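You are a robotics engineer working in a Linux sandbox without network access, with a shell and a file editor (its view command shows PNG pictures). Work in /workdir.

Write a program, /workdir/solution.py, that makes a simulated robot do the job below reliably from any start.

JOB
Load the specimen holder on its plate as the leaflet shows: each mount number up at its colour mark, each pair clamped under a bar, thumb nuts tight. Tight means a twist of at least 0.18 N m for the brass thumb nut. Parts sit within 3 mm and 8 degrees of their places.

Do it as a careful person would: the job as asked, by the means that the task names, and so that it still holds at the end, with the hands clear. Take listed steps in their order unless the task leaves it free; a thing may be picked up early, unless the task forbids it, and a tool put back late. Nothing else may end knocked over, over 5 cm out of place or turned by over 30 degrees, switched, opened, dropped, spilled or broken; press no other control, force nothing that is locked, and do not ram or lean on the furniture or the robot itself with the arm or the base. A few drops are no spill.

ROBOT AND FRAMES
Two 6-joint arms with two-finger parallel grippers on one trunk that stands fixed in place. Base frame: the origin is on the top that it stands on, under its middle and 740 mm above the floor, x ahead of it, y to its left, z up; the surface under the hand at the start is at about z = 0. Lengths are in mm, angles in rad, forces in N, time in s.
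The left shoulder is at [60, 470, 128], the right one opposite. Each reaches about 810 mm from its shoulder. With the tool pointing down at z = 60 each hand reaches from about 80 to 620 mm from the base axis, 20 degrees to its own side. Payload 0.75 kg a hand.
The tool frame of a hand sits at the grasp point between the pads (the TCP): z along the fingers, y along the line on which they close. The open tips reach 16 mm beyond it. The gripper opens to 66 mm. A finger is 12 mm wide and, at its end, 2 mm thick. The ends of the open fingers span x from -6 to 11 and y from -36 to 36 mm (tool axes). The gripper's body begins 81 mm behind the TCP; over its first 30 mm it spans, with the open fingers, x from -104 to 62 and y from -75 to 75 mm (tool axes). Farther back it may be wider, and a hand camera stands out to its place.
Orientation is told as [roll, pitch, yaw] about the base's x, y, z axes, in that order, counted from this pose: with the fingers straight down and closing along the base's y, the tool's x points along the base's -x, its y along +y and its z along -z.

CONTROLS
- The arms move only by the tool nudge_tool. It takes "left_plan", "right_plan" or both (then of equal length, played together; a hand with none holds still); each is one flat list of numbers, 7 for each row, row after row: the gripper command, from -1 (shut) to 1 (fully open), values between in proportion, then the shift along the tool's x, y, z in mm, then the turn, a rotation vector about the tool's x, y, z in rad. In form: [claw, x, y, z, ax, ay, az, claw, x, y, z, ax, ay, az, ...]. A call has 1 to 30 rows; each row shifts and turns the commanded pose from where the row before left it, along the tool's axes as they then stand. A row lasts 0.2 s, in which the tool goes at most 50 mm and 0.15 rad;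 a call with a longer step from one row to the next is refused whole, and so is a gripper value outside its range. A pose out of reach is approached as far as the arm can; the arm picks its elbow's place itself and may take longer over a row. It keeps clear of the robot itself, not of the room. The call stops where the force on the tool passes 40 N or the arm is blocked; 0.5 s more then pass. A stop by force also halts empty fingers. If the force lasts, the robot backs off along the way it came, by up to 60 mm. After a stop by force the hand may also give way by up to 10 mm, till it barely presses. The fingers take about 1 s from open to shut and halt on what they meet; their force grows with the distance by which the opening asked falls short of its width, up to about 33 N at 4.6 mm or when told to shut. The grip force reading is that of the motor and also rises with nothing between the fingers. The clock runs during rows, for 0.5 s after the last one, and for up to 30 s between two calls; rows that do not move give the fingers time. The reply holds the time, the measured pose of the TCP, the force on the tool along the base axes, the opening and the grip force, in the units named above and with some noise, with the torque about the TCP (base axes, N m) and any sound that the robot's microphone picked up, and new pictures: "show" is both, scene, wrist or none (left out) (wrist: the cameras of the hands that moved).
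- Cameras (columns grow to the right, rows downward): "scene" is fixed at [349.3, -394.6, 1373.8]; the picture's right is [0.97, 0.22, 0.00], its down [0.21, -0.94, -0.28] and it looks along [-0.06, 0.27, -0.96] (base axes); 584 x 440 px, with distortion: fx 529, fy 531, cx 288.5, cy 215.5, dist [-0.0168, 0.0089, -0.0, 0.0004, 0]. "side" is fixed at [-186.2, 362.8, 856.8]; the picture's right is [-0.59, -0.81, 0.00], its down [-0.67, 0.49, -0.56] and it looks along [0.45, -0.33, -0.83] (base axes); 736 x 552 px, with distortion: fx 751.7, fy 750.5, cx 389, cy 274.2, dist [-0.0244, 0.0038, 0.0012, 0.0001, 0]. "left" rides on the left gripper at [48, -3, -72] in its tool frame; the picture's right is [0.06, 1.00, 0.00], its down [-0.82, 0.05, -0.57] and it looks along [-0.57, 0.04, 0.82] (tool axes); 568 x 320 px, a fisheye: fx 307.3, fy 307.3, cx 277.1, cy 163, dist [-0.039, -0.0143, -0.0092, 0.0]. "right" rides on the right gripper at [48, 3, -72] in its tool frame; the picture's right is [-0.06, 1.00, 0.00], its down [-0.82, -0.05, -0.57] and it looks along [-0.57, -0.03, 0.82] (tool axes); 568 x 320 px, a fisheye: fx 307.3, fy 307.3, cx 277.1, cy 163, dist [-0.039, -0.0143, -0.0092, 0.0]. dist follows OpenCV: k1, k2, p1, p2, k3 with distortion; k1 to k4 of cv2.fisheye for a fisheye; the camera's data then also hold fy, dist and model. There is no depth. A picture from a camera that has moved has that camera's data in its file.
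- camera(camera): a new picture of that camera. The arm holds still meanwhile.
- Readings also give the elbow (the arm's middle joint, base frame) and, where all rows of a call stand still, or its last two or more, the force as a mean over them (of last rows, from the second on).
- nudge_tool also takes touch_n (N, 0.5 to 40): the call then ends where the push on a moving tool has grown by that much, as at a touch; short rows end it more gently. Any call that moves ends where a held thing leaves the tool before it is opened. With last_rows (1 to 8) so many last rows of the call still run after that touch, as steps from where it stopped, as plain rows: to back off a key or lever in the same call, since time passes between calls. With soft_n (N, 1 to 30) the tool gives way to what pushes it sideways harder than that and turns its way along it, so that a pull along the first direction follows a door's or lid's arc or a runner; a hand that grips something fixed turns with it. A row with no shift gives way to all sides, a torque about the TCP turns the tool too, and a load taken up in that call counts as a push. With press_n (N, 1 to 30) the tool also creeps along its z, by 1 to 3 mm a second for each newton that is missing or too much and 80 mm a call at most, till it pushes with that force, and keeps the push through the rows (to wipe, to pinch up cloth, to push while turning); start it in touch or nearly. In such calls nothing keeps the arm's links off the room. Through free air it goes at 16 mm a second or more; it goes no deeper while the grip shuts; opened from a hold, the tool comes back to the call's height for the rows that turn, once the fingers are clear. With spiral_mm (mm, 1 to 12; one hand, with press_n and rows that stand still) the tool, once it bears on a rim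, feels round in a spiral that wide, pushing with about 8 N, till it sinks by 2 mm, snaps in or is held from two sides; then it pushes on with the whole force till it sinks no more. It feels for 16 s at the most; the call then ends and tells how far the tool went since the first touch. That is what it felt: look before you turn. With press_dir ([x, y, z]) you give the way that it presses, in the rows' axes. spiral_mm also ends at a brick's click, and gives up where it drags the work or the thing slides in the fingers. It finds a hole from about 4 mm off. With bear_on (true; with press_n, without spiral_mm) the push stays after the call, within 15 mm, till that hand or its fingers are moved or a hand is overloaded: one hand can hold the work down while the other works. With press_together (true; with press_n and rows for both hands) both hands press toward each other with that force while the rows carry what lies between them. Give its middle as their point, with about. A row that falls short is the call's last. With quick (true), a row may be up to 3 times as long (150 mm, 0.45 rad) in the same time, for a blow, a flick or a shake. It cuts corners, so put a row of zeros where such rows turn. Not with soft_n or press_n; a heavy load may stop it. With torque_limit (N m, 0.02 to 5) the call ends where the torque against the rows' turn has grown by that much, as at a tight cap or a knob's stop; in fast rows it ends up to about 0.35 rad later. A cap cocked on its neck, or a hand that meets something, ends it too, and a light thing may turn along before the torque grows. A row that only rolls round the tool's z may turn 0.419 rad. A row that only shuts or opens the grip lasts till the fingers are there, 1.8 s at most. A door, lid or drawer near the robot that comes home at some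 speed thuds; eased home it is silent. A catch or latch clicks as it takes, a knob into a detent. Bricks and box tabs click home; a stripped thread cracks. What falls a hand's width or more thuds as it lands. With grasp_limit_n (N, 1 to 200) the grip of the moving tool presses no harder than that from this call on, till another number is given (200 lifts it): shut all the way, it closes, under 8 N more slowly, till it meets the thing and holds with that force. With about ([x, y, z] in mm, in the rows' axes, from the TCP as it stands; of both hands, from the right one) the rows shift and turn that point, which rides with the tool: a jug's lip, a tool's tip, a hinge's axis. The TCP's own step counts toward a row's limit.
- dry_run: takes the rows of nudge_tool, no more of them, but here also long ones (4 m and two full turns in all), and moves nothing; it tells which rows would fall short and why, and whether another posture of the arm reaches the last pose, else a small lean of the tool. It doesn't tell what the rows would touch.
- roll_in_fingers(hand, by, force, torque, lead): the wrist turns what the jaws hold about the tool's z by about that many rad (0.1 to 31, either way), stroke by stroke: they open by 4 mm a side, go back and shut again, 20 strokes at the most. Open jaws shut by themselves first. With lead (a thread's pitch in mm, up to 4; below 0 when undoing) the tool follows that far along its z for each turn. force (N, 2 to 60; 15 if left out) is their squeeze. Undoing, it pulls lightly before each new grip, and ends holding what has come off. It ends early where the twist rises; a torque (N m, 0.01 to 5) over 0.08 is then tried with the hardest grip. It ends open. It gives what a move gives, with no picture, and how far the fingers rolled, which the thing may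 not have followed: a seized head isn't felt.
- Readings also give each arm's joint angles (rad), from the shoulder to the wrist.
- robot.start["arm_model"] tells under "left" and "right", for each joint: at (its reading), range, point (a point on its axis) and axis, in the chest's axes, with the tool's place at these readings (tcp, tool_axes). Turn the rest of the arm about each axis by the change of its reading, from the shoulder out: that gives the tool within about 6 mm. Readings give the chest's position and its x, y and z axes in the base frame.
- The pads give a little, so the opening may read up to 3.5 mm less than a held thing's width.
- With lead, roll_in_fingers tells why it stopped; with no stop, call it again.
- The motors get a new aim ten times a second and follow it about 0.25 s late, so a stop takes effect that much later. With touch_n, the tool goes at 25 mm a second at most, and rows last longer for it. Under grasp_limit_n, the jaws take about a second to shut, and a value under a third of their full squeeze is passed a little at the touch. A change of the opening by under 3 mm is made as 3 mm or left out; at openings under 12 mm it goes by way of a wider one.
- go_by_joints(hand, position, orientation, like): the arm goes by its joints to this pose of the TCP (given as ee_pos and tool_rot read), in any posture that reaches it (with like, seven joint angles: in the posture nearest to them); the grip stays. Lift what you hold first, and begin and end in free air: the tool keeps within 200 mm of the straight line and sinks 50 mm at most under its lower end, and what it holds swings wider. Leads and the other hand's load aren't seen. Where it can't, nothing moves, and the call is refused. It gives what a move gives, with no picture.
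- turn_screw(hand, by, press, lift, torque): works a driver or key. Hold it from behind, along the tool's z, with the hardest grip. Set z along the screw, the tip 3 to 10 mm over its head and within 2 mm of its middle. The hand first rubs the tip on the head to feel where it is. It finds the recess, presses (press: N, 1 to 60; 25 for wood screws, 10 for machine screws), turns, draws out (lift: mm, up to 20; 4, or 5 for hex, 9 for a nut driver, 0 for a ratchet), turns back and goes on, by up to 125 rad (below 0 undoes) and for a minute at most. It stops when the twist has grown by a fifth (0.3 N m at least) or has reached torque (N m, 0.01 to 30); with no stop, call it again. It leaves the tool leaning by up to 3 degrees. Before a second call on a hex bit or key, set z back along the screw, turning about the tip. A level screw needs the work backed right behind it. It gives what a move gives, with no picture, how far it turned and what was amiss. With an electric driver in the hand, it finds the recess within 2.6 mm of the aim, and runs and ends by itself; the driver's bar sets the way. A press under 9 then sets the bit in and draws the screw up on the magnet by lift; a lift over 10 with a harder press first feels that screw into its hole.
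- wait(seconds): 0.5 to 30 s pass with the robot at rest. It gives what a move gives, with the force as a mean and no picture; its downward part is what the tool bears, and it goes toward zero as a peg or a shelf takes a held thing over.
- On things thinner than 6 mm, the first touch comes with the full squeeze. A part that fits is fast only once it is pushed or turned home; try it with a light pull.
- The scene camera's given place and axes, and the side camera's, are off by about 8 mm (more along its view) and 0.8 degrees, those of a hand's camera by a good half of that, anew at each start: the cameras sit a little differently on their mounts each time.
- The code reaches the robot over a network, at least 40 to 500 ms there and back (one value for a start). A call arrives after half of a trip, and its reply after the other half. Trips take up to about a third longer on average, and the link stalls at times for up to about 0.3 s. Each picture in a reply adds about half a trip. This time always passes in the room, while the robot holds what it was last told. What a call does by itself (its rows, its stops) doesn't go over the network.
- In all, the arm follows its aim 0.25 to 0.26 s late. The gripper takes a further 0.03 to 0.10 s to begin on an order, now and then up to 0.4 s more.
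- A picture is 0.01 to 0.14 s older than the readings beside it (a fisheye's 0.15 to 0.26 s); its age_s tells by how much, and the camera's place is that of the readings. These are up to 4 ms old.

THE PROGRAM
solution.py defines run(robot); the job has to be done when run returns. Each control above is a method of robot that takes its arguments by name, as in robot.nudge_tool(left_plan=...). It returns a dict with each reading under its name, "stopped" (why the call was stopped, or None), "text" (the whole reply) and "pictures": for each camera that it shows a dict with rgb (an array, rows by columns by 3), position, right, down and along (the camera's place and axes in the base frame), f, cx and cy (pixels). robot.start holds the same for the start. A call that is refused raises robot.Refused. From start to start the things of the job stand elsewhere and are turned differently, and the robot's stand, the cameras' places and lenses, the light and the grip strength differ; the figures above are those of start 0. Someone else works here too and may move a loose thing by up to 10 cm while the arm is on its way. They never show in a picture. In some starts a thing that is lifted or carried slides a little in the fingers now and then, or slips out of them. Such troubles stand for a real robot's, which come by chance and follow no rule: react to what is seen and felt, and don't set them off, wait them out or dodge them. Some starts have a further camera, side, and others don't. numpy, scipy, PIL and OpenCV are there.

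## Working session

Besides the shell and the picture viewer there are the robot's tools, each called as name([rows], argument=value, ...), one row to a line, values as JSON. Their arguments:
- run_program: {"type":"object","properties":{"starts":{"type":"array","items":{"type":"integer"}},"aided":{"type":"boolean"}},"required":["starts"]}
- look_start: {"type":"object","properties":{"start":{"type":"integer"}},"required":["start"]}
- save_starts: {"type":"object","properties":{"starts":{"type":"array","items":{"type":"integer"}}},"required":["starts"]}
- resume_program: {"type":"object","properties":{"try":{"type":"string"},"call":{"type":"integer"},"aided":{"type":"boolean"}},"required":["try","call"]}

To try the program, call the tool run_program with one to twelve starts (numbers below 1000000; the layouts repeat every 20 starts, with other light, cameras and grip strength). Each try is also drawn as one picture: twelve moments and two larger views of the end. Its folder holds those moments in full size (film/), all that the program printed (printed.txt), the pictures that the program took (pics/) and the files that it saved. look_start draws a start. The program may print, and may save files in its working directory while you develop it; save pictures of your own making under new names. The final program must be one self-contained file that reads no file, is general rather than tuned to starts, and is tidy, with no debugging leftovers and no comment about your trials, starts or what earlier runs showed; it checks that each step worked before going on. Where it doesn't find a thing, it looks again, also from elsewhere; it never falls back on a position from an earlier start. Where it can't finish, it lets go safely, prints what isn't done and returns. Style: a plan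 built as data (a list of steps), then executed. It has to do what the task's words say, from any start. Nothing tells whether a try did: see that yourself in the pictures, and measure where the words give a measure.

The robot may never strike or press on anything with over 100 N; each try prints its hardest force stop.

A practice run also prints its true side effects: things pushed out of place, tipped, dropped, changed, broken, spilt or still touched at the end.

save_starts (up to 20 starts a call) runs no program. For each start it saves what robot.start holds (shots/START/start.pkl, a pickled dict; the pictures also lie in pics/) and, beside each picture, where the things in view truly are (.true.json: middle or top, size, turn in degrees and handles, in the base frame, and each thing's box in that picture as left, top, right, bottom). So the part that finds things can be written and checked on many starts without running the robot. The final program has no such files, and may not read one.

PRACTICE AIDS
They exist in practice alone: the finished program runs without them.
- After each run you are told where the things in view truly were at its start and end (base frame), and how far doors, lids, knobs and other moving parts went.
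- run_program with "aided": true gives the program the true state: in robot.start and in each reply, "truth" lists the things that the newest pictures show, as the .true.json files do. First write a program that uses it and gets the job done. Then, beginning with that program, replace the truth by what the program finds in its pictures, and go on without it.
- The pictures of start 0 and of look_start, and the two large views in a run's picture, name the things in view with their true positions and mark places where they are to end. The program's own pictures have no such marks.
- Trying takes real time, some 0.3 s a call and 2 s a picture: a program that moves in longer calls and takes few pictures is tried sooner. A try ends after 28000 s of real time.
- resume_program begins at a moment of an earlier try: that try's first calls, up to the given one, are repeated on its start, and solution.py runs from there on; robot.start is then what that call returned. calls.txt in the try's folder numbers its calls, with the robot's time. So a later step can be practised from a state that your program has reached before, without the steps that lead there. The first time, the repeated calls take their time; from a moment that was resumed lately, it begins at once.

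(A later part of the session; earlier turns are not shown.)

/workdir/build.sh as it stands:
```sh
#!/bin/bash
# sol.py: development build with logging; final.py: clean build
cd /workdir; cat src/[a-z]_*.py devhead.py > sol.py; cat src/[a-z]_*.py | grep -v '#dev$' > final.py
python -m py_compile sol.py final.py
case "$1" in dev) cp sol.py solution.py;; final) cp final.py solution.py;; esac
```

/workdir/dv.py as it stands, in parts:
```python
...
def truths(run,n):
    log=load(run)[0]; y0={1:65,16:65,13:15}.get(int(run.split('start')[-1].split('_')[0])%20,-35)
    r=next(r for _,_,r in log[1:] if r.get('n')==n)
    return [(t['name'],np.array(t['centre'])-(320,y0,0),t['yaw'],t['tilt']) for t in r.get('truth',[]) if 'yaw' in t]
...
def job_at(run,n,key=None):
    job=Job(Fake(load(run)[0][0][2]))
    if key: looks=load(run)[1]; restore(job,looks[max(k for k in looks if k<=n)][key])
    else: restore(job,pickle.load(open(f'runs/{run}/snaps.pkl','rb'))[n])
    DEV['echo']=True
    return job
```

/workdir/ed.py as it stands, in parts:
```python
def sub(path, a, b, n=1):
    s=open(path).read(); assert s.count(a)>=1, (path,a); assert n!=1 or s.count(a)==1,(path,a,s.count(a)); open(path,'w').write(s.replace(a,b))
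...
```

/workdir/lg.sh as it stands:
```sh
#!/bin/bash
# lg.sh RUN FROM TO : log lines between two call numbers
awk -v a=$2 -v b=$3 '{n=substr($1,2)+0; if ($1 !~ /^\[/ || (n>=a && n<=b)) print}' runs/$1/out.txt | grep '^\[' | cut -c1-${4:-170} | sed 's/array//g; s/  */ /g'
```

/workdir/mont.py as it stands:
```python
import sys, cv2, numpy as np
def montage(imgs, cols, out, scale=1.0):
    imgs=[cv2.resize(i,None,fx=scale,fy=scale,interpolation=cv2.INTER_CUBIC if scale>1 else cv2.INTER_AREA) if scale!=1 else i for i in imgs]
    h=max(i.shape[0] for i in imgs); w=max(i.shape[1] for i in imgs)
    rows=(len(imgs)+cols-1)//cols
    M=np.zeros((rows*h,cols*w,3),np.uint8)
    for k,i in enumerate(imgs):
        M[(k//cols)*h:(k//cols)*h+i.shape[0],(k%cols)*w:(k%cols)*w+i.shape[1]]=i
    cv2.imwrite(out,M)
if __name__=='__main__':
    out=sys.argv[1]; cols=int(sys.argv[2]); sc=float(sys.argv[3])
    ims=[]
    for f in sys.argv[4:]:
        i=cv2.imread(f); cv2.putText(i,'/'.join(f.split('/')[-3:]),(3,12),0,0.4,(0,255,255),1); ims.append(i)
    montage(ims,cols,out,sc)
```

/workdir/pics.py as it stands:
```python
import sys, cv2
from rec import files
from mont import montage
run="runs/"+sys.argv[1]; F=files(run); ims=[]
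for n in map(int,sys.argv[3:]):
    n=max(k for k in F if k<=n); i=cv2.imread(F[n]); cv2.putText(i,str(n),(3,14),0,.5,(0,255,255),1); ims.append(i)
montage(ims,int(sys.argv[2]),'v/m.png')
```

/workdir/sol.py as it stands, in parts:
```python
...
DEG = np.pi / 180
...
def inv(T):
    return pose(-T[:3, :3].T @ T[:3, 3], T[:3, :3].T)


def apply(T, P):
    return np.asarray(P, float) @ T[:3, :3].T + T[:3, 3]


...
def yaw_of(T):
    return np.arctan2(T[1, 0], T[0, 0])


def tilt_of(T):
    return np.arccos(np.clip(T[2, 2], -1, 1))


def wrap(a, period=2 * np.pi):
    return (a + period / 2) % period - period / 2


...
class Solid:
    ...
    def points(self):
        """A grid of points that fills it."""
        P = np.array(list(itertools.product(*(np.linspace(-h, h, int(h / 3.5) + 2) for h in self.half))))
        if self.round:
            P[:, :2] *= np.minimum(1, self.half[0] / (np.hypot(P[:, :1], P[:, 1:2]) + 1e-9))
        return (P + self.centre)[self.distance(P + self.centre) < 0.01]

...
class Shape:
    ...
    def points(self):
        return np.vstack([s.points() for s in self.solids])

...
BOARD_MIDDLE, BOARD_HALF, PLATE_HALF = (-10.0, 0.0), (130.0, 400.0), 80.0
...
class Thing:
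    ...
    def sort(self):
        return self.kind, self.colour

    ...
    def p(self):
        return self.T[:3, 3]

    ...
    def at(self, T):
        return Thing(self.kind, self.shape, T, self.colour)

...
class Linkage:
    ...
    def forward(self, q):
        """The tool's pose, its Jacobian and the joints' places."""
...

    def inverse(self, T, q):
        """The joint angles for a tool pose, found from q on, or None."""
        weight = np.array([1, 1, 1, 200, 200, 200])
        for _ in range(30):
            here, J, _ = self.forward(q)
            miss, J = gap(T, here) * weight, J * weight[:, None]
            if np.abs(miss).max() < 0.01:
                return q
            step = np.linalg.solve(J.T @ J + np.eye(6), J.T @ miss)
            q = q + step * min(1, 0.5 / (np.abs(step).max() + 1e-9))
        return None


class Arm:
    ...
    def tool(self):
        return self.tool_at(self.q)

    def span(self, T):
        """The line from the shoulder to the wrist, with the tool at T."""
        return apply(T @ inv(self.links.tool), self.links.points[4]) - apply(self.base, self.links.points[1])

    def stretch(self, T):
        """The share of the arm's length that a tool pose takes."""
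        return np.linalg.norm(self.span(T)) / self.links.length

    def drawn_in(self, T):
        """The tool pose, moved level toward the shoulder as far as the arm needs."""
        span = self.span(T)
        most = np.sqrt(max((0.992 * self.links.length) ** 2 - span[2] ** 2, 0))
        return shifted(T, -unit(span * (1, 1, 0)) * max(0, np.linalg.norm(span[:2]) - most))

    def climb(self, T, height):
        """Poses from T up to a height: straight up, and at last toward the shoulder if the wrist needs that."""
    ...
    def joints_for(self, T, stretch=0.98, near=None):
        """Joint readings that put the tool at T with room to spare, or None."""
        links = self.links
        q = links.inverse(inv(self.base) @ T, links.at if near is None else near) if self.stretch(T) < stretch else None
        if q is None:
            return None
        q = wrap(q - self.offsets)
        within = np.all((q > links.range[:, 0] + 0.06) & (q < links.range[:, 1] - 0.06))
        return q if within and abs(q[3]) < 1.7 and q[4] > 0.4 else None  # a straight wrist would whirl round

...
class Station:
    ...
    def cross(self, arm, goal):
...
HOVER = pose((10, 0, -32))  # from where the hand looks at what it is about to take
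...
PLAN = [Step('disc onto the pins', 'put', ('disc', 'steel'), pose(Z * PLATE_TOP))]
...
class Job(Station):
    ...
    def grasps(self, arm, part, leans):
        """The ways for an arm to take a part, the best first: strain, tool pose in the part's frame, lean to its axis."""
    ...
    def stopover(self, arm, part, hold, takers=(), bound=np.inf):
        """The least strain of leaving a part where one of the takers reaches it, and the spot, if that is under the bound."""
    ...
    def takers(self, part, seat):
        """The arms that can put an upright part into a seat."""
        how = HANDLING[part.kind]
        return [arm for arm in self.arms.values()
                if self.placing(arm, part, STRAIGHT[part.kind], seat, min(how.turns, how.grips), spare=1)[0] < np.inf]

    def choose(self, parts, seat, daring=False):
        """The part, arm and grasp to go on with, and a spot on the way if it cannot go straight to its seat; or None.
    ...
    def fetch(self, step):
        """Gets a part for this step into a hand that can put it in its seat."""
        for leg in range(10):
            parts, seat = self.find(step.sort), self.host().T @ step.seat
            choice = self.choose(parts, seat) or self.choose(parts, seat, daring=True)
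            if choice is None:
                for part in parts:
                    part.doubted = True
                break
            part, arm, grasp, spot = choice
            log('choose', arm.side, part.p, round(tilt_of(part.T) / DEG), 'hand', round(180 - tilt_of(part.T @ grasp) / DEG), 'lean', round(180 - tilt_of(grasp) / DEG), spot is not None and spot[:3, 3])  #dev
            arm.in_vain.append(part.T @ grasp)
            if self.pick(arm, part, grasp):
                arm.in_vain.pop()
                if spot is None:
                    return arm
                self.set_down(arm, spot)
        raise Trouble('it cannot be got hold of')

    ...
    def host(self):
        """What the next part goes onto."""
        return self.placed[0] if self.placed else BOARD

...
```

```bash
cd /workdir && cat dv.py n11.py t6.py; python pics.py 033_start3012 2 130 177 181 134
```

```text
"""Rebuilds the view and known things of a recorded look."""
from u1 import *
from rec import fill
import functools
@functools.cache
def load(run): return pickle.load(open(f'runs/{run}/log.pkl','rb')),pickle.load(open(f'runs/{run}/looks.pkl','rb'))
def mk(ts):
    return [Thing(k,SHAPES[k],T,c,s) for k,c,T,s in ts]
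def get(run,n):
    log,looks=load(run); n=max(k for k in looks if k<=n); L=looks[n]
    r=fill('runs/'+run,next(r for _,_,r in log[1:] if r.get('n')==n))
    v=View(r['pictures'][L['side']],L['T']); v.wood=L['wood']; v.L=L; v.n=n
    for s in(-1,1): v.cover(apply(L['tool'],finger_outline(s,L['opening'])))
    return v,mk(L['loose']),mk(L['placed']),mk(L['held'])
def before(run,n):
    looks=load(run)[1]; L=looks[max(k for k in looks if k<n)]; return mk(L['loose']),mk(L['placed'])
def logs(v,P):
    r,g,b=np.moveaxis(np.log(v.sample(v.pixels(P[None]))[0]+0.003)-v.wood,-1,0); return np.c_[r-g,b-g,(r+g+b)/3]
def truths(run,n):
    log=load(run)[0]; y0={1:65,16:65,13:15}.get(int(run.split('start')[-1].split('_')[0])%20,-35)
    r=next(r for _,_,r in log[1:] if r.get('n')==n)
    return [(t['name'],np.array(t['centre'])-(320,y0,0),t['yaw'],t['tilt']) for t in r.get('truth',[]) if 'yaw' in t]
class Fake:
    def __init__(s,start): s.start=start
def job_at(run,n,key=None):
    job=Job(Fake(load(run)[0][0][2]))
    if key: looks=load(run)[1]; restore(job,looks[max(k for k in looks if k<=n)][key])
    else: restore(job,pickle.load(open(f'runs/{run}/snaps.pkl','rb'))[n])
    DEV['echo']=True
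    return job
from dv import *
import sys
for run,n,si in (('031_start1001',-548,9),('031_start1016',-394,9),('031_start1018',-291,9),('031_start1008',99,2),('031_start1011',252,8)):
    snaps=pickle.load(open(f'runs/{run}/snaps.pkl','rb'))
    L=open(f'runs/{run}/out.txt').read().split('\n')
    if n is None: n=[int(l[1:].split()[0]) for l in L if 'STEP bar over the black' in l][1 if '1001' in run else 0]
    job=job_at(run,abs(n),'after' if n<0 else None); [a.__dict__.setdefault('in_vain',[]) for a in job.arms.values()]; step=PLAN[si]; seat=job.host().T@step.seat; parts=[t for t in job.loose if t.sort==step.sort]
    t=time.process_time(); c=job.choose(parts,seat) or job.choose(parts,seat,True)
    print(run,n,[(t.p,round(tilt_of(t.T)/DEG),round(t.score,2),t.doubted) for t in parts],round(time.process_time()-t,1))
    if c:
        part,arm,grasp,spot=c; T=part.T@grasp
        print('   ',arm.side,'hand',round(180-tilt_of(T)/DEG),T[:3,3],spot is not None and spot[:3,3])
        if spot is not None:
            s,off=job.leaving(arm,part,inv(grasp),spot); H=spot@off@grasp; print('    leave',round(s),round(180-tilt_of(H)/DEG),arm.joints_for(H))
        arm.drive=lambda j,t:print('    rows',len(j)); arm.grip=28; job.cross(arm,T@HOVER)
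from dv import *
import sys
def show(run,n,things,scale=3):
    v=get(run,n)[0]; im=cv2.resize(v.rgb,None,fx=scale,fy=scale,interpolation=cv2.INTER_CUBIC)
    for t in things:
        for u in v.pixels(edges_in(v,[t])[:,:3]): cv2.circle(im,tuple(np.round((u+.5)*scale-.5).astype(int)),1,(255,0,255),-1)
    return im
if __name__=='__main__':
    run=sys.argv[1]; ims=[]
    for n in sys.argv[2:]:
        v,loose,placed,held=get(run,int(n)); ims.append(show(run,int(n),loose+held,2))
    cv2.imwrite('v/m.png',np.vstack(ims)[...,::-1])
```

View /workdir/v/m.png

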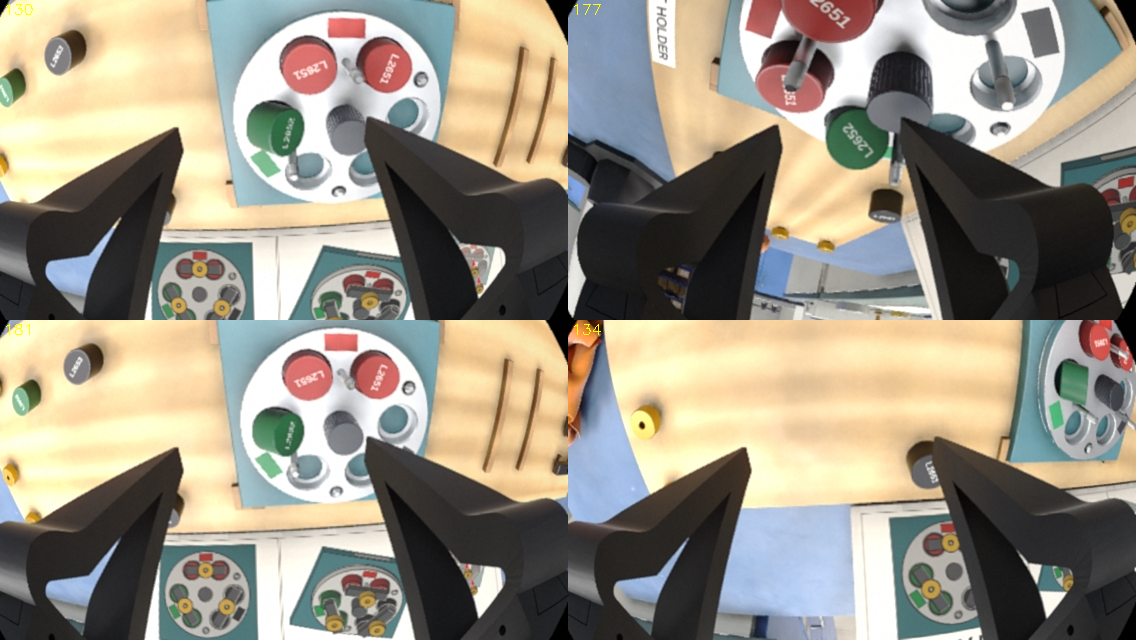

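```bash
cd /workdir && cat > n12.py <<'E'
from dv import *
import sys
for run,n,si in (('033_start3012',130,3),('033_start3012',177,3),('033_start3010',220,5),('033_start3010',517,5),('033_start3010',319,5)):
    job=job_at(run,n,'after'); step=PLAN[si]; seat=job.host().T@step.seat; parts=[t for t in job.loose if t.sort==step.sort and np.linalg.norm(t.p[:2])<70]
    print(run,n,[(t.p,t.T[:3,2],round(t.score,2),t.doubted) for t in parts],[t for t in truths(run,n) if step.sort[1] in t[0] and np.linalg.norm(t[1][:2])<70], len(job.placed))
    for arm in job.arms.values():
        g=job.grasps(arm,parts[0],range(-180,180,10))
        print('  ',arm.side,len(g),[(round(s),l,round(180-tilt_of(parts[0].T@gr)/DEG)) for s,gr,l in g[:6]])
        for s,gr,l in g[:3]: print('      ',job.stopover(arm,parts[0],inv(gr),job.takers(parts[0],seat))[0])
E
python n12.py; python pics.py 033_start3010 2 220 319 517 198
```

```text
033_start3012 130 [(array([ -0.14, -43.24,  43.38]), array([-0.06,  0.71,  0.7 ]), 0.73, False)] [('green bolt section mount', array([  0., -44.,  42.]), 162.0, 45)] 3
   left 0 []
   right 3 [(380, -60, 15), (413, -70, 25), (423, -60, 21)]
       73.07364800211366
       93.29806130802267
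       71.26732726608863
033_start3012 177 [(array([ -0.27, -41.31,  44.6 ]), array([-0.19,  0.82,  0.54]), 0.74, False)] [('green bolt section mount', array([  0., -44.,  42.]), 162.0, 45)] 3
   left 0 []
   right 0 []
033_start3010 220 [(array([34.64,  9.07, 55.65]), array([-0.51, -0.59,  0.62]), 0.73, False)] [('black bolt section mount', array([40., 21., 43.]), 117.0, 125)] 5
   left 6 [(191, -50, 13), (199, 50, 13), (214, -60, 17), (258, -70, 24), (270, 70, 18), (369, -50, 25)]
       53.14207552780516
       68.10257477398046
       88.181752805967
   right 13 [(130, 30, 22), (141, 40, 12), (161, 40, 17), (166, 50, 2), (169, -30, 23), (187, 50, 13)]
       17.534123253217416
       24.090214752122247
       25.161321936980755
033_start3010 517 [(array([36.03, 11.73, 52.24]), array([-0.51, -0.61,  0.61]), 0.72, False)] [('black bolt section mount', array([40., 21., 43.]), 117.0, 125)] 5
   left 3 [(193, -50, 15), (196, 40, 18), (226, 60, 17)]
       53.40470434012515
       47.24979952461034
       95.40341697255172
   right 7 [(162, 40, 18), (163, 40, 13), (193, 50, 4), (219, 30, 23), (343, 40, 15), (364, 50, 9)]
       25.357513634057234
       24.28689585019152
       47.75933128386525
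033_start3010 319 [(array([-1.97, 48.33, 46.27]), array([-0.3 ,  0.2 ,  0.93]), 0.79, False)] [('black bolt section mount', array([40., 21., 43.]), 117.0, 125)] 5
   left 139 [(8, 0, 21), (13, 0, 21), (15, 0, 21), (15, 0, 21), (19, 0, 21), (19, 0, 21)]
       9.440906084284409
       9.440906084284405
       9.440906084284407
   right 108 [(39, 0, 21), (39, 0, 21), (39, 0, 21), (41, 0, 21), (43, 0, 21), (47, 0, 21)]
       9.336581660820935
       9.336581660820938
       9.336581660820935
```

View /workdir/v/m.png

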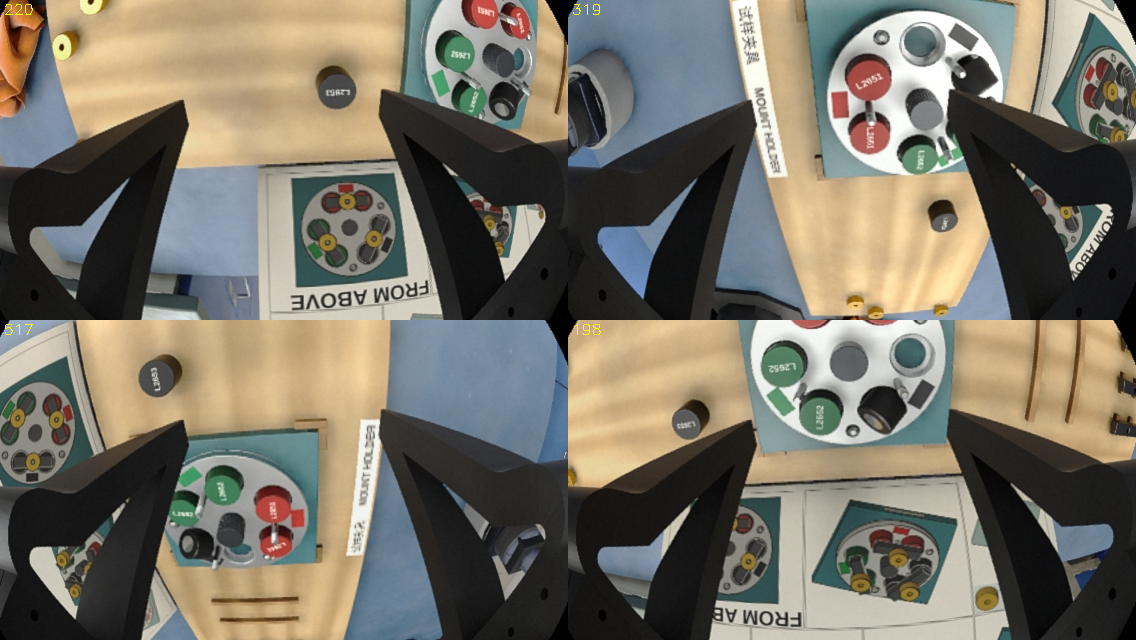

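```bash
cd /workdir && ./lg.sh 033_start3010 315 330 200; cat > n13.py <<'E'
from dv import *
job=job_at('033_start3010',319,'after'); step=PLAN[5]; seat=job.host().T@step.seat; parts=[t for t in job.loose if t.sort==step.sort]
part,arm,grasp,spot=job.choose(parts,seat)
print(job.busy, arm.tool[:3,3], arm.q, arm.links.range.T)
goal=part.T@grasp@HOVER; print(goal, arm.joints_for(goal))
start=arm.tool
for h in (50,80,110,140,170,200,230,260,290):
    up,down=arm.climb(start,h),arm.climb(goal,h)
    print(h,[arm.joints_for(arm.drawn_in(T),1) for T in up+down])
arm.drive=lambda j,t:print('    rows',len(j)); arm.grip=42; job.cross(arm,goal)
E
python n13.py
```

```text
[315 781] look right 55 1.0 [-0.08 -0.33 -0.37] [ 0.08 -0.1 -0.03]
[316 786] crossed 201 50 [ 1.05 1.49 -1.8 ]
[317 786] look right 48 1.0 [ 0.45 -0.48 -0.52] [-0.01 0.12 -0.04]
[318 793] crossed 372 50 [-0.31 0.25 -5.07]
[319 793] look right 190 0.87 [-1.51 -0.72 0.65] [ 0.15 -0.14 0.08]
[319 793] found mount black [-1.97 48.33 46.27] 21 0.79
[319 793] choose right [-1.97 48.33 46.27] 21 hand 21 lean 0 False
[319 793] TROUBLE the right arm does not reach None
[321 803] STEP black mount 1 into its pocket
[321 803] MARK
[321 803] choose right [-1.97 48.33 46.27] 21 hand 21 lean 0 False
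[322 813] crossed 114 50 [-0.54 -1.28 -5.02]
[323 813] look right 51 0.88 [-0.82 0.13 0.86] [ 0.07 -0.1 0.04]
[324 820] crossed 394 50 [ 0.97 -2.08 0.05]
[325 824] crossed 342 50 [-1.3 -1.55 -5.34]
[326 824] look left 100 0.82 [ 1.2 -1.15 -0.55] [0.16 0.1 0.17]
[326 824] forget mount black [-1.97 48.33 46.27] 0.33
[327 831] crossed 344 50 [-0.08 1.82 3.31]
[328 836] crossed 394 50 [-4.87 1. -8.28]
[329 836] look right 52 0.87 [-0.86 -0.28 0.64] [ 0.07 -0.12 0.09]
[329 836] pick mount black [-1.97 48.33 46.27] 0.73 change [0. 0. 0.] [0. 0. 0.] ('true', ([40., 21., 43.]), 117.0, 125)
[330 843] crossed 394 50 [ 0.49 -2.62 1.3 ]
{'right'} [-50.71  50.93 165.43] [ 1.15  0.73  0.67 -0.02  1.83  2.7 ] [[-3.05 -1.82  0.03 -3.05 -1.83 -3.05]
 [ 3.05  1.22  3.11  3.05  2.2   3.05]]
[[ 0.91 -0.28  0.3  -8.23]
 [-0.23 -0.95 -0.2  56.03]
 [ 0.34  0.11 -0.93 96.19]
 [ 0.    0.    0.    1.  ]] None
50 [array([ 1.15,  0.73,  0.67, -0.02,  1.83,  2.7 ]), array([ 1.21,  0.76,  0.88, -0.38,  1.64, -1.68])]
80 [array([ 1.15,  0.73,  0.67, -0.02,  1.83,  2.7 ]), array([ 1.21,  0.76,  0.88, -0.38,  1.64, -1.68])]
110 [array([ 1.15,  0.73,  0.67, -0.02,  1.83,  2.7 ]), array([ 1.21,  0.66,  1.02, -0.38,  1.61, -1.66])]
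140 [array([ 1.15,  0.73,  0.67, -0.02,  1.83,  2.7 ]), array([ 1.21,  0.91,  0.46, -0.39,  1.9 , -1.78])]
170 [array([ 1.15,  0.73,  0.64, -0.02,  1.85,  2.7 ]), array([ 1.21,  0.79,  0.57, -0.39,  1.9 , -1.78])]
200 [array([ 1.15,  0.78,  0.45, -0.02,  2.  ,  2.7 ]), array([ 1.21,  0.8 ,  0.46, -0.41,  2.  , -1.82])]
230 [array([ 1.15,  0.72,  0.45, -0.02,  2.05,  2.7 ]), array([ 1.21,  0.75,  0.46, -0.41,  2.06, -1.84])]
260 [array([ 1.15,  0.66,  0.45, -0.02,  2.11,  2.7 ]), array([ 1.21,  0.69,  0.46, -0.43,  2.11, -1.87])]
290 [array([ 1.15,  0.73,  0.45, -0.02,  2.04,  2.7 ]), array([ 1.15,  0.45,  0.72, -0.02,  2.06,  2.7 ]), array([ 1.21,  0.37,  0.9 , -0.4 ,  2.  , -1.81])]Traceback (most recent call last):
  File "/workdir/n13.py", line 10, in <module>
    arm.drive=lambda j,t:print('    rows',len(j)); arm.grip=42; job.cross(arm,goal)
                                                                ~~~~~~~~~^^^^^^^^^^
  File "/workdir/sol.py", line 1207, in cross
    joints = arm.path(up, 14) + arm.path(over, 35, up[-1]) + arm.path(down[1:], 14, down[0])
                                                             ~~~~~~~~^^^^^^^^^^^^^^^^^^^^^^^
  File "/workdir/sol.py", line 744, in path
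    raise NoWay(f'the {self.side} arm does not reach')
sol.NoWay: the right arm does not reach
```

```bash
cd /workdir && cat > n14.py <<'E'
from dv import *
job=job_at('033_start3010',319,'after')
rng=np.random.default_rng(0)
for arm in job.arms.values():
    L=arm.links; print(L.at, L.axes.round(2).tolist(), L.roll_sense)
    c=Counter(); t=[0,0]
    for i in range(3000):
        q=np.array([rng.uniform(-1.3,1.3),rng.uniform(-.3,1.1),rng.uniform(.42,2),rng.uniform(-1.3,1.3),rng.uniform(.6,2.1),rng.uniform(-2.95,2.95)])
        T=L.forward(q)[0]
        if T[2,2]>-.6 or T[2,3]<0 or T[2,3]>300: continue
        def seed(T):
            span=apply(T@inv(L.tool),L.points[4])-L.points[1]; a=np.arctan2(span[1],span[0])
            s=L.at.copy(); s[0]=a; s[5]=a-np.arctan2(-T[0,1],T[1,1]); s[1:5]=(.3,1.2,0,1.7); return s
        for k,s in enumerate((lambda T:L.at,seed)):
            t0=time.process_time(); r=L.inverse(T,s(T)); t[k]+=time.process_time()-t0
            c[k,'none' if r is None else 'ok' if np.abs(wrap(r-q)).max()<.01 else 'other']+=1
    print(c,t)
E
python n14.py
```

```text
[ 0.41 -0.05  1.42  0.    1.79  0.4 ] [[0.0, 0.0, -1.0], [0.39, 0.92, 0.0], [0.39, 0.92, 0.0], [-0.9, 0.39, -0.2], [0.39, 0.92, -0.0], [0.01, -0.0, 1.0]] -1.0
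Counter({(0, 'ok'): 843, (1, 'ok'): 842, (1, 'other'): 1}) [0.8615186680000013, 1.0944612380000036]
[0.96 0.6  0.7  0.   1.86 0.96] [[0.0, 0.0, 1.0], [-0.82, 0.57, 0.0], [-0.82, 0.57, 0.0], [0.55, 0.79, 0.27], [-0.82, 0.57, 0.0], [-0.01, -0.01, -1.0]] 1.0
Counter({(1, 'ok'): 842, (0, 'ok'): 822, (0, 'other'): 20}) [0.9031981110000014, 0.5189985320000021]
```

```bash
cd /workdir && cat ed.py && cp -r src bak/src_034 && cat > e.py <<'E'
from ed import *
sub(C, '''    def inverse(self, T, q):''', '''    def span(self, T):
        """The line from the shoulder to the wrist, with the tool at T."""
        return apply(T @ inv(self.tool), self.points[4]) - self.points[1]

    def guess(self, T):
        """Rough joint angles for a tool pose: the arm bent, turned toward it and rolled to it."""
        now, at_start = self.span(T), self.span(self.tool)
        turn = np.arctan2(now[1], now[0]) - np.arctan2(at_start[1], at_start[0])
        roll = yaw_of(T @ inv(self.tool)) - turn
        return np.array([self.at[0] + turn * self.axes[0, 2], 0.3, 1.2, 0, 1.7, self.at[5] + roll * self.axes[5, 2]])

    def inverse(self, T, q):''')
sub(C, '''        """The line from the shoulder to the wrist, with the tool at T."""
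        return apply(T @ inv(self.links.tool), self.links.points[4]) - apply(self.base, self.links.points[1])
''', '''        return self.base[:3, :3] @ self.links.span(inv(self.base) @ T)
''')
sub(C, '''        links = self.links
        q = links.inverse(inv(self.base) @ T, links.at if near is None else near) if self.stretch(T) < stretch else None
''', '''        links, goal = self.links, inv(self.base) @ T
        q = links.inverse(goal, links.guess(goal) if near is None else near) if self.stretch(T) < stretch else None
''')
sub(F, '''            choice = self.choose(parts, seat) or self.choose(parts, seat, daring=True)
''', '''            in_the_way = [[part] for part in parts if np.abs(part.p[:2]).max() < PLATE_HALF]
            choices = (self.choose(some, seat, daring) for some in in_the_way + [parts] for daring in (False, True))
            choice = next(filter(None, choices), None)
''')
E
python e.py && ./build.sh dev && sed -i 's/(lambda T:L.at,seed)/(lambda T:L.at,L.guess)/' n14.py && python n14.py && python n13.py | tail -2; python n11.py; grep -n MARK runs/033_start3010/out.txt | sed -n 10,16p
```

```text
def sub(path, a, b, n=1):
    s=open(path).read(); assert s.count(a)>=1, (path,a); assert n!=1 or s.count(a)==1,(path,a,s.count(a)); open(path,'w').write(s.replace(a,b))
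def between(path, a, b, new):
    s=open(path).read(); i=s.index(a); j=s.index(b,i) if b else len(s); open(path,'w').write(s[:i]+new+s[j:])
A,B,C,D,E,F=['/workdir/src/'+n for n in ('a_geom.py','b_view.py','c_arm.py','d_parts.py','e_station.py','f_job.py')]
[ 0.41 -0.05  1.42  0.    1.79  0.4 ] [[0.0, 0.0, -1.0], [0.39, 0.92, 0.0], [0.39, 0.92, 0.0], [-0.9, 0.39, -0.2], [0.39, 0.92, -0.0], [0.01, -0.0, 1.0]] -1.0
Counter({(0, 'ok'): 843, (1, 'ok'): 843}) [0.8175184520000035, 0.5674142909999977]
[0.96 0.6  0.7  0.   1.86 0.96] [[0.0, 0.0, 1.0], [-0.82, 0.57, 0.0], [-0.82, 0.57, 0.0], [0.55, 0.79, 0.27], [-0.82, 0.57, 0.0], [-0.01, -0.01, -1.0]] 1.0
Counter({(1, 'ok'): 842, (0, 'ok'): 822, (0, 'other'): 20}) [0.9619776260000052, 0.5640688659999897]
    rows 62
  crossed 81 50 [-42.47  -5.11  69.25]
031_start1001 -548 [(array([-16.26, 259.2 ,  19.98]), 90, 0.92, True)] 1.3
    left hand 0 [-15.8  259.    35.98] [-111.  280.   17.]
    leave 160 46 [0.36 0.26 2.19 0.33 1.45 1.82]
    rows 11
  crossed 196 50 [  27.51 -170.14   93.56]
031_start1016 -394 [(array([ -7.1 , 143.7 ,  19.98]), 90, 0.85, False)] 0.9
    left hand 0 [ -6.64 143.89  35.98] [-111.  180.   17.]
    leave 169 46 [ 0.64  0.37  2.    0.46  1.44 -1.11]
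    rows 18
  crossed 70 50 [ 10.67 -30.32  61.87]
031_start1018 -291 [(array([-81.73, 162.02,  20.  ]), 90, 0.87, False)] 1.5
    left hand 0 [-81.79 161.53  36.  ] [-111.  180.   17.]
    leave 166 46 [0.83 0.55 1.66 0.53 1.55 2.23]
    rows 26
  crossed 259 50 [-158.24  137.67  151.44]
031_start1008 99 [(array([-230.9 ,   35.12,   10.95]), 0, 0.91, False)] 4.7
    right hand 30 [-224.71   35.09   27.16] [ -65. -140.   23.]
    leave 4 30 [ 0.99  0.51  1.58 -0.01  1.59 -0.04]
    rows 23
  crossed 181 98 [179.05 -11.2   27.13]
031_start1011 252 [(array([ -0.72, 334.43,  25.1 ]), 0, 0.67, False), (array([-74.59, 130.9 ,  17.02]), 0, 0.8, False)] 0.2
    right hand 12 [-76.27 128.56  29.66] False
    rows 68
  crossed 445 74 [-162.23 -369.28  187.7 ]
234:[183 424] MARK
244:[192 449] MARK
278:[222 549] MARK
384:[321 803] MARK
```

```bash
cd /workdir && echo "033_start3010 192" > resume.txt
```

```text
(no output)
```

resume_program(try="033_start3010", call=192, aided=true)

```text
start 3010: the program ran to its end; ended at 1650 s after 411 calls; force stops 2, the hardest at 43 N; side effects: none; picture: runs/035_start3010/film.png
truly, at the start (base frame, mm): six-place holder disc middle [320.0, 160.0, 41.0], turned -90.0 degrees; red bolt section mount middle [270.0, -175.0, 23.0], turned -90.0 degrees; red bolt section mount middle [390.0, -304.0, 23.0], turned -50.0 degrees; mount clamp bar middle [265.0, 300.0, 25.0], turned -90.0 degrees; green bolt section mount middle [396.0, -226.0, 23.0], turned -162.0 degrees; green bolt section mount middle [270.0, -295.0, 23.0], turned -90.0 degrees; mount clamp bar middle [320.0, 300.0, 25.0], turned -90.0 degrees; black bolt section mount middle [360.0, -175.0, 23.0], turned -90.0 degrees; black bolt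 section mount middle [270.0, -235.0, 23.0], turned -90.0 degrees; mount clamp bar middle [375.0, 300.0, 25.0], turned -90.0 degrees; brass thumb nut middle [260.0, -365.0, 20.0], turned -90.0 degrees; brass thumb nut middle [292.0, -408.0, 20.0], turned -10.0 degrees; brass thumb nut middle [406.0, -426.0, 20.0], turned 3.0 degrees; loading plate middle [320.0, -35.0, 26.0], turned -90.0 degrees; specimen holder work board middle [310.0, -35.0, 10.0], turned -90.0 degrees; specimen holder leaflet middle [545.0, -35.0, 133.0], turned -90.0 degrees
truly, at the end (base frame, mm): six-place holder disc middle [321.0, -36.0, 45.0], turned -90.0 degrees; red bolt section mount middle [282.0, -58.0, 38.0], turned -90.0 degrees; red bolt section mount middle [282.0, -13.0, 38.0], turned 25.0 degrees; mount clamp bar middle [265.0, 300.0, 25.0], turned -90.0 degrees; green bolt section mount middle [360.0, -58.0, 38.0], turned 172.0 degrees; green bolt section mount middle [321.0, -80.0, 38.0], turned -90.0 degrees; mount clamp bar middle [320.0, 300.0, 25.0], turned -90.0 degrees; black bolt section mount middle [321.0, 9.0, 38.0], turned -28.0 degrees; black bolt section mount middle [360.0, -13.0, 38.0], turned 128.0 degrees; mount clamp bar middle [375.0, 300.0, 25.0], turned -90.0 degrees; brass thumb nut middle [260.0, -365.0, 20.0], turned -90.0 degrees; brass thumb nut middle [292.0, -408.0, 20.0], turned -10.0 degrees; brass thumb nut middle [406.0, -426.0, 20.0], turned 3.0 degrees; orange cloth middle [279.0, -532.0, 22.0], its own corners [[346.0, -505.0, 17.0], [326.0, -617.0, 22.0], [333.0, -561.0, 52.0], [242.0, -446.0, 1.0]], 22% lying open; loading plate middle [321.0, -35.0, 26.0], turned -90.0 degrees; specimen holder work board middle [310.0, -35.0, 10.0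], turned -90.0 degrees
black mount 1 into its pocket: injected drop
  [501] nudge_tool stopped: stopped in row 17 (right hand): the force on the tool passed its limit at 40 N (the readings are from after the stop); the commanded pose is now the measured one []
black mount 1 into its pocket: the right arm was stopped (stopped in row 17 (right hand): the force on the tool passed its limit at 40 N (the readings are from after the stop); the commanded pose is now the measured one)
  [535] nudge_tool stopped: stopped in row 8 (right hand): the force on the tool passed its limit at 43 N (the readings are from after the stop); the commanded pose is now the measured one []
black mount 1 into its pocket: the right arm was stopped (stopped in row 8 (right hand): the force on the tool passed its limit at 43 N (the readings are from after the stop); the commanded pose is now the measured one)
black mount 2 into its pocket: injected drop
```

```bash
cd /workdir && grep -v "look \|crossed\|loose \|host " runs/035_start3010/out.txt | cut -c1-200 | sed 's/array//g; s/  */ /g' | head -90
```

```text
[192 0] STEP black mount 1 into its pocket
[192 0] MARK
[198 466] found mount black [ 40.21 -139.82 22.97] 0 0.93
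[201 477] found mount black [ 40.03 -141.08 22.98] 0 0.94
[224 545] found mount black [ 40.14 -139.27 22.98] 0 0.95
[315 822] found mount black [ 40.45 -138.83 22.98] 0 0.94
[336 904] found bar black [ -0.31 335.34 24.98] 0 0.82
[336 904] found bar black [ 54.84 335.48 25. ] 0 0.88
[363 998] found mount black [-3.83 47.15 46.59] 21 0.81
[363 998] choose left [-3.83 47.15 46.59] 21 hand 13 lean 10 False
[366 1012] reversed black [ 0.12 44.78 43.14] ('true', ([40., 21., 43.]), 117.0, 125)
[366 1012] pick mount black [ 0.12 44.78 43.14] 0.82 change [ 3.95 -2.37 -3.45] [-125.52 -65.15 41.19] ('true', ([40., 21., 43.]), 117.0, 125)
[366 1012] choose left [ 0.12 44.78 43.14] 146 hand 47 lean 100 [-20. 260. 23.]
[368 1047] forget mount black [ 0.12 44.78 43.14] 0.44
[368 1047] pick mount black [ 0.12 44.78 43.14] 0.82 change [0. 0. 0.] [0. 0. 0.] ('true', ([40., 21., 43.]), 117.0, 125)
[368 1047] choose right [ 40.45 -138.83 22.98] 0 hand 0 lean 0 False
[372 1071] pick mount black [ 39.64 -139.56 24.08] 0.81 change [-0.8 -0.73 1.11] [ 1.5 -1.81 -1.11] ('true', ([ 40., -140., 23.]), -90.0, 0)
[374 1076] at [ 0.65 -0.49 -0.33]
[375 1077] gripped 28.4 29.7
[377 1083] DROP mount [ 35.52 -83.47 85.83]
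[377 1083] TROUBLE injected drop None
[379 1087] STEP black mount 1 into its pocket
[379 1087] MARK
[381 1092] found mount black [ 41.11 -108.85 22.99] 0 0.91
[392 1131] found mount black [ 41.42 -108.99 22.97] 0 0.95
[401 1156] found mount black [ 40.88 -110.17 22.97] 0 0.95
[472 1343] found mount black [ 41.3 -109.25 22.98] 0 0.95
[472 1343] found mount black [-1.96 48.55 46.87] 20 0.82
[472 1343] choose right [-1.96 48.55 46.87] 20 hand 20 lean 0 False
[476 1365] forget mount black [-1.96 48.55 46.87] 0.44
[476 1365] pick mount black [-1.96 48.55 46.87] 0.82 change [0. 0. 0.] [0. 0. 0.] ('true', ([40., 21., 43.]), 117.0, 125)
[476 1365] choose right [ 41.3 -109.25 22.98] 0 hand 0 lean 0 False
[479 1376] pick mount black [ 41.06 -108.66 23.04] 0.81 change [-0.25 0.59 0.06] [ 0. -0. -0.94] ('true', ([ 41., -110., 23.]), -78.0, 0)
[481 1381] at [-0.97 0.38 -0.5 ]
[482 1383] gripped 28.4 29.8
[484 1388] held [0.81, 0.77] [0.22 0.09 0.28] [-0.39 0.91 0.01] at [ 1.17 0.08 18.57]
[488 1395] held [0.84, 0.77] [-0.09 0. 0.2 ] [-0.06 0.22 -0. ] at [ 1.08 0.08 18.77]
[491 1400] held [0.83, 0.76] [-0.05 0.03 0.13] [-0.1 -0.07 0. ] at [ 1.03 0.12 18.9 ]
[494 1404] held [0.92, 0.86] [ 0.07 -0.14 -0.04] [-0.11 0.38 -0. ] at [ 1.1 -0.02 18.86]
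[495 1408] lower 17 [ 0.6 2.6 29.73] [ 1.16 -0.58 0.08] [-3.5, -3.6, 24.5]
[496 1410] lower 14.5 [ 0.81 3.06 26.3 ] [ 0.99 -0.68 -0.1 ] [0.0, 0.3, 26.3]
[497 1412] lower 12.5 [ 1.34 3.94 18.16] [ 0.87 -0.46 0.06] [0.1, 1.8, 26.8]
[498 1414] lower 11.5 [ 1. 4.79 14.55] [ 1.22 -0.69 0.16] [4.7, 12.0, 27.7]
[499 1416] lower 11 [-0.1 2.23 13.56] [ 0.41 -0.48 0.28] [5.0, 11.9, 29.1]
[500 1418] lower 4 [-0.81 1.86 10.02] [ 0.7 -0.45 -0.14] [4.7, 9.5, 36.5]
[501 1422] TROUBLE the right arm was stopped (stopped in row 17 (right hand): the force on the tool passed its limit at 40 N (the readings are from after the stop); the commanded pose is now the measu
[505 1433] held [0.23, 0.2] [ 0.63 0.03 -0.01] [ 0.17 -0.13 -0.01] at [ 1.74 0.01 18.85]
[506 1436] lower 8 [ 1.09 -1.52 7.16] [ 0.14 -0.14 0.07] [-0.1, 0.3, 1.1]
[507 1438] lower 3 [ 0.41 -1.45 2.55] [-0.31 -0.05 -0.39] [-1.5, -3.7, 0.5]
[508 1440] lower -1.5 [-0.09 -0.5 -1.77] [ 0.07 0.06 -0.01] [-0.2, 0.5, 0.3]
[508 1440] set down [-111.09 19.5 21.23] 0 ('true', ([-111., 19., 42.]), -48.0, 6)
[511 1444] STEP black mount 1 into its pocket
[511 1444] MARK
[511 1444] choose right [-109.19 7.64 23.06] 0 hand 0 lean 0 False
[513 1449] pick mount black [-109.17 7.61 23.01] 0.84 change [ 0.02 -0.03 -0.04] [-0. -0. 0.99] ('true', ([-109., 6., 23.]), -49.0, 0)
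[516 1456] at [-0.51 0.6 -0.28]
[517 1457] gripped 28.4 30.1
[519 1464] held [0.91, 0.83] [0.02 0.22 0.24] [ 0.14 0.83 -0. ] at [ 0.1 0.25 18.52]
[519 1464] found mount black [42.58 17.53 48.84] 10 0.83
[522 1469] held [0.87, 0.85] [-0.1 -0.01 0.15] [ 0.03 -0.11 0.01] at [ 0. 0.24 18.67]
[525 1474] held [0.91, 0.86] [ 0.19 0.02 -0.13] [-0.03 -1.63 0. ] at [ 0.19 0.27 18.54]
[528 1478] held [0.35, 0.3] [0.79 0.49 0.01] [-0.39 -1.62 -0.03] at [ 0.98 0.75 18.54]
[529 1482] lower 17 [ 3.3 -1.05 24. ] [ 0.6 -0.35 -0.42] [-2.5, -6.9, 20.1]
[530 1484] lower 14.5 [ 3.51 -1.28 21.99] [ 0.5 -0.41 -0.37] [-3.5, -7.8, 21.3]
[531 1486] lower 12.5 [ 4.12 -0.6 20.88] [ 0.45 -0.44 -0.31] [-4.0, -11.2, 24.0]
[532 1488] lower 11.5 [ 4.21 -0.26 19.59] [ 0.55 -0.38 -0.31] [0.1, -5.9, 30.8]
[533 1490] lower 11 [ 4.48 -0.39 19.45] [ 0.74 -0.6 -0.3 ] [0.7, -6.2, 35.0]
[534 1492] lower 4 [ 3.43 -0.11 11.57] [ 0.85 -0.52 -0.62] [0.5, -6.0, 35.4]
[535 1494] TROUBLE the right arm was stopped (stopped in row 8 (right hand): the force on the tool passed its limit at 43 N (the readings are from after the stop); the commanded pose is now the measur
[539 1503] held [0.13, 0.79] [ 0.53 -0.2 -15.03] [ -0.12 -18.98 -0.1 ] at [0.72 0.06 3.51]
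[540 1508] lower 8 [1.6 1.83 6.63] [-0.22 -0.05 -0.02] [-1.4, -5.8, -0.3]
[541 1509] lower 3 [-0.69 0.4 3.06] [-0.05 -0.04 0.07] [2.7, 6.6, -0.7]
[542 1511] lower -1.5 [-0.29 0.34 0.89] [ 0.12 -0.05 0.24] [0.6, 2.0, 9.7]
[542 1511] set down [-111.29 20.34 23.89] 0 ('true', ([-111., 19., 23.]), -13.0, 1)
[545 1515] STEP black mount 1 into its pocket
[545 1515] MARK
[545 1515] choose right [41.95 16.95 46.87] 13 hand 13 lean 0 False
[547 1524] pick mount black [39.92 18.83 42.61] 0.73 change [-2.03 1.88 -4.27] [-4.62 -3.28 -0.15] ('true', ([40., 20., 41.]), 117.0, 165)
[549 1530] at [-0.3 0.26 0.3 ]
[550 1532] gripped 28.4 30.2
[552 1535] held [0.45, 0.82] [-1.51 -0.09 1.33] [ 1.43 -9.11 0.59] at [-1.12 -0.09 19.08]
[555 1540] held [0.86, 0.83] [-0.15 -0.03 0.16] [ 0.42 -0.38 0.13] at [-1.27 -0.12 19.24]
[557 1543] held [0.79, 0.73] [ 0.1 0.01 -0.04] [0.2 0.43 0.1 ] at [-1.17 -0.12 19.2 ]
[558 1545] lower 17 [-0.8 -0.73 15.36] [-0.14 0.23 0.04] [4.6, 7.9, -1.0]
[559 1546] lower 14.5 [ 0.39 -1.2 12.48] [-0.14 -0.1 0.03] [2.4, 2.8, 0.7]
[560 1548] lower 12.5 [-0.05 0.51 12.49] [-0.07 0.02 -0.03] [-4.2, -6.9, -0.9]
[561 1550] lower 4 [-0.32 -0.18 6.6 ] [ 0.03 0.08 -0. ] [4.4, 6.6, 1.3]
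[562 1552] lower -4 [-0.54 -0.65 -0.67] [ 0.18 -0.02 -0. ] [0.7, 1.2, 7.4]
[565 1556] sits mount 29 0.62 [ 1.32 -1.9 2.25] [ 2.5 2.48 -0.07] ('true', ([39., 23., 38.]), 128.0, 180)
[565 1556] STEP black mount 2 into its pocket
```

```bash
cd /workdir && for r in runs/0{2[4-9],30}_start*; do grep -H -B2 "TROUBLE it slipped" $r/out.txt | grep -A0 "TROUBLE\|gripped\|lower\|held\|first" | cut -c6-200 | sed 's/array//g; s/  */ /g; s/out.txt//' | grep TROUBLE; done; python t6.py 035_start3010 363 519 547
```

```text
(no output)
```

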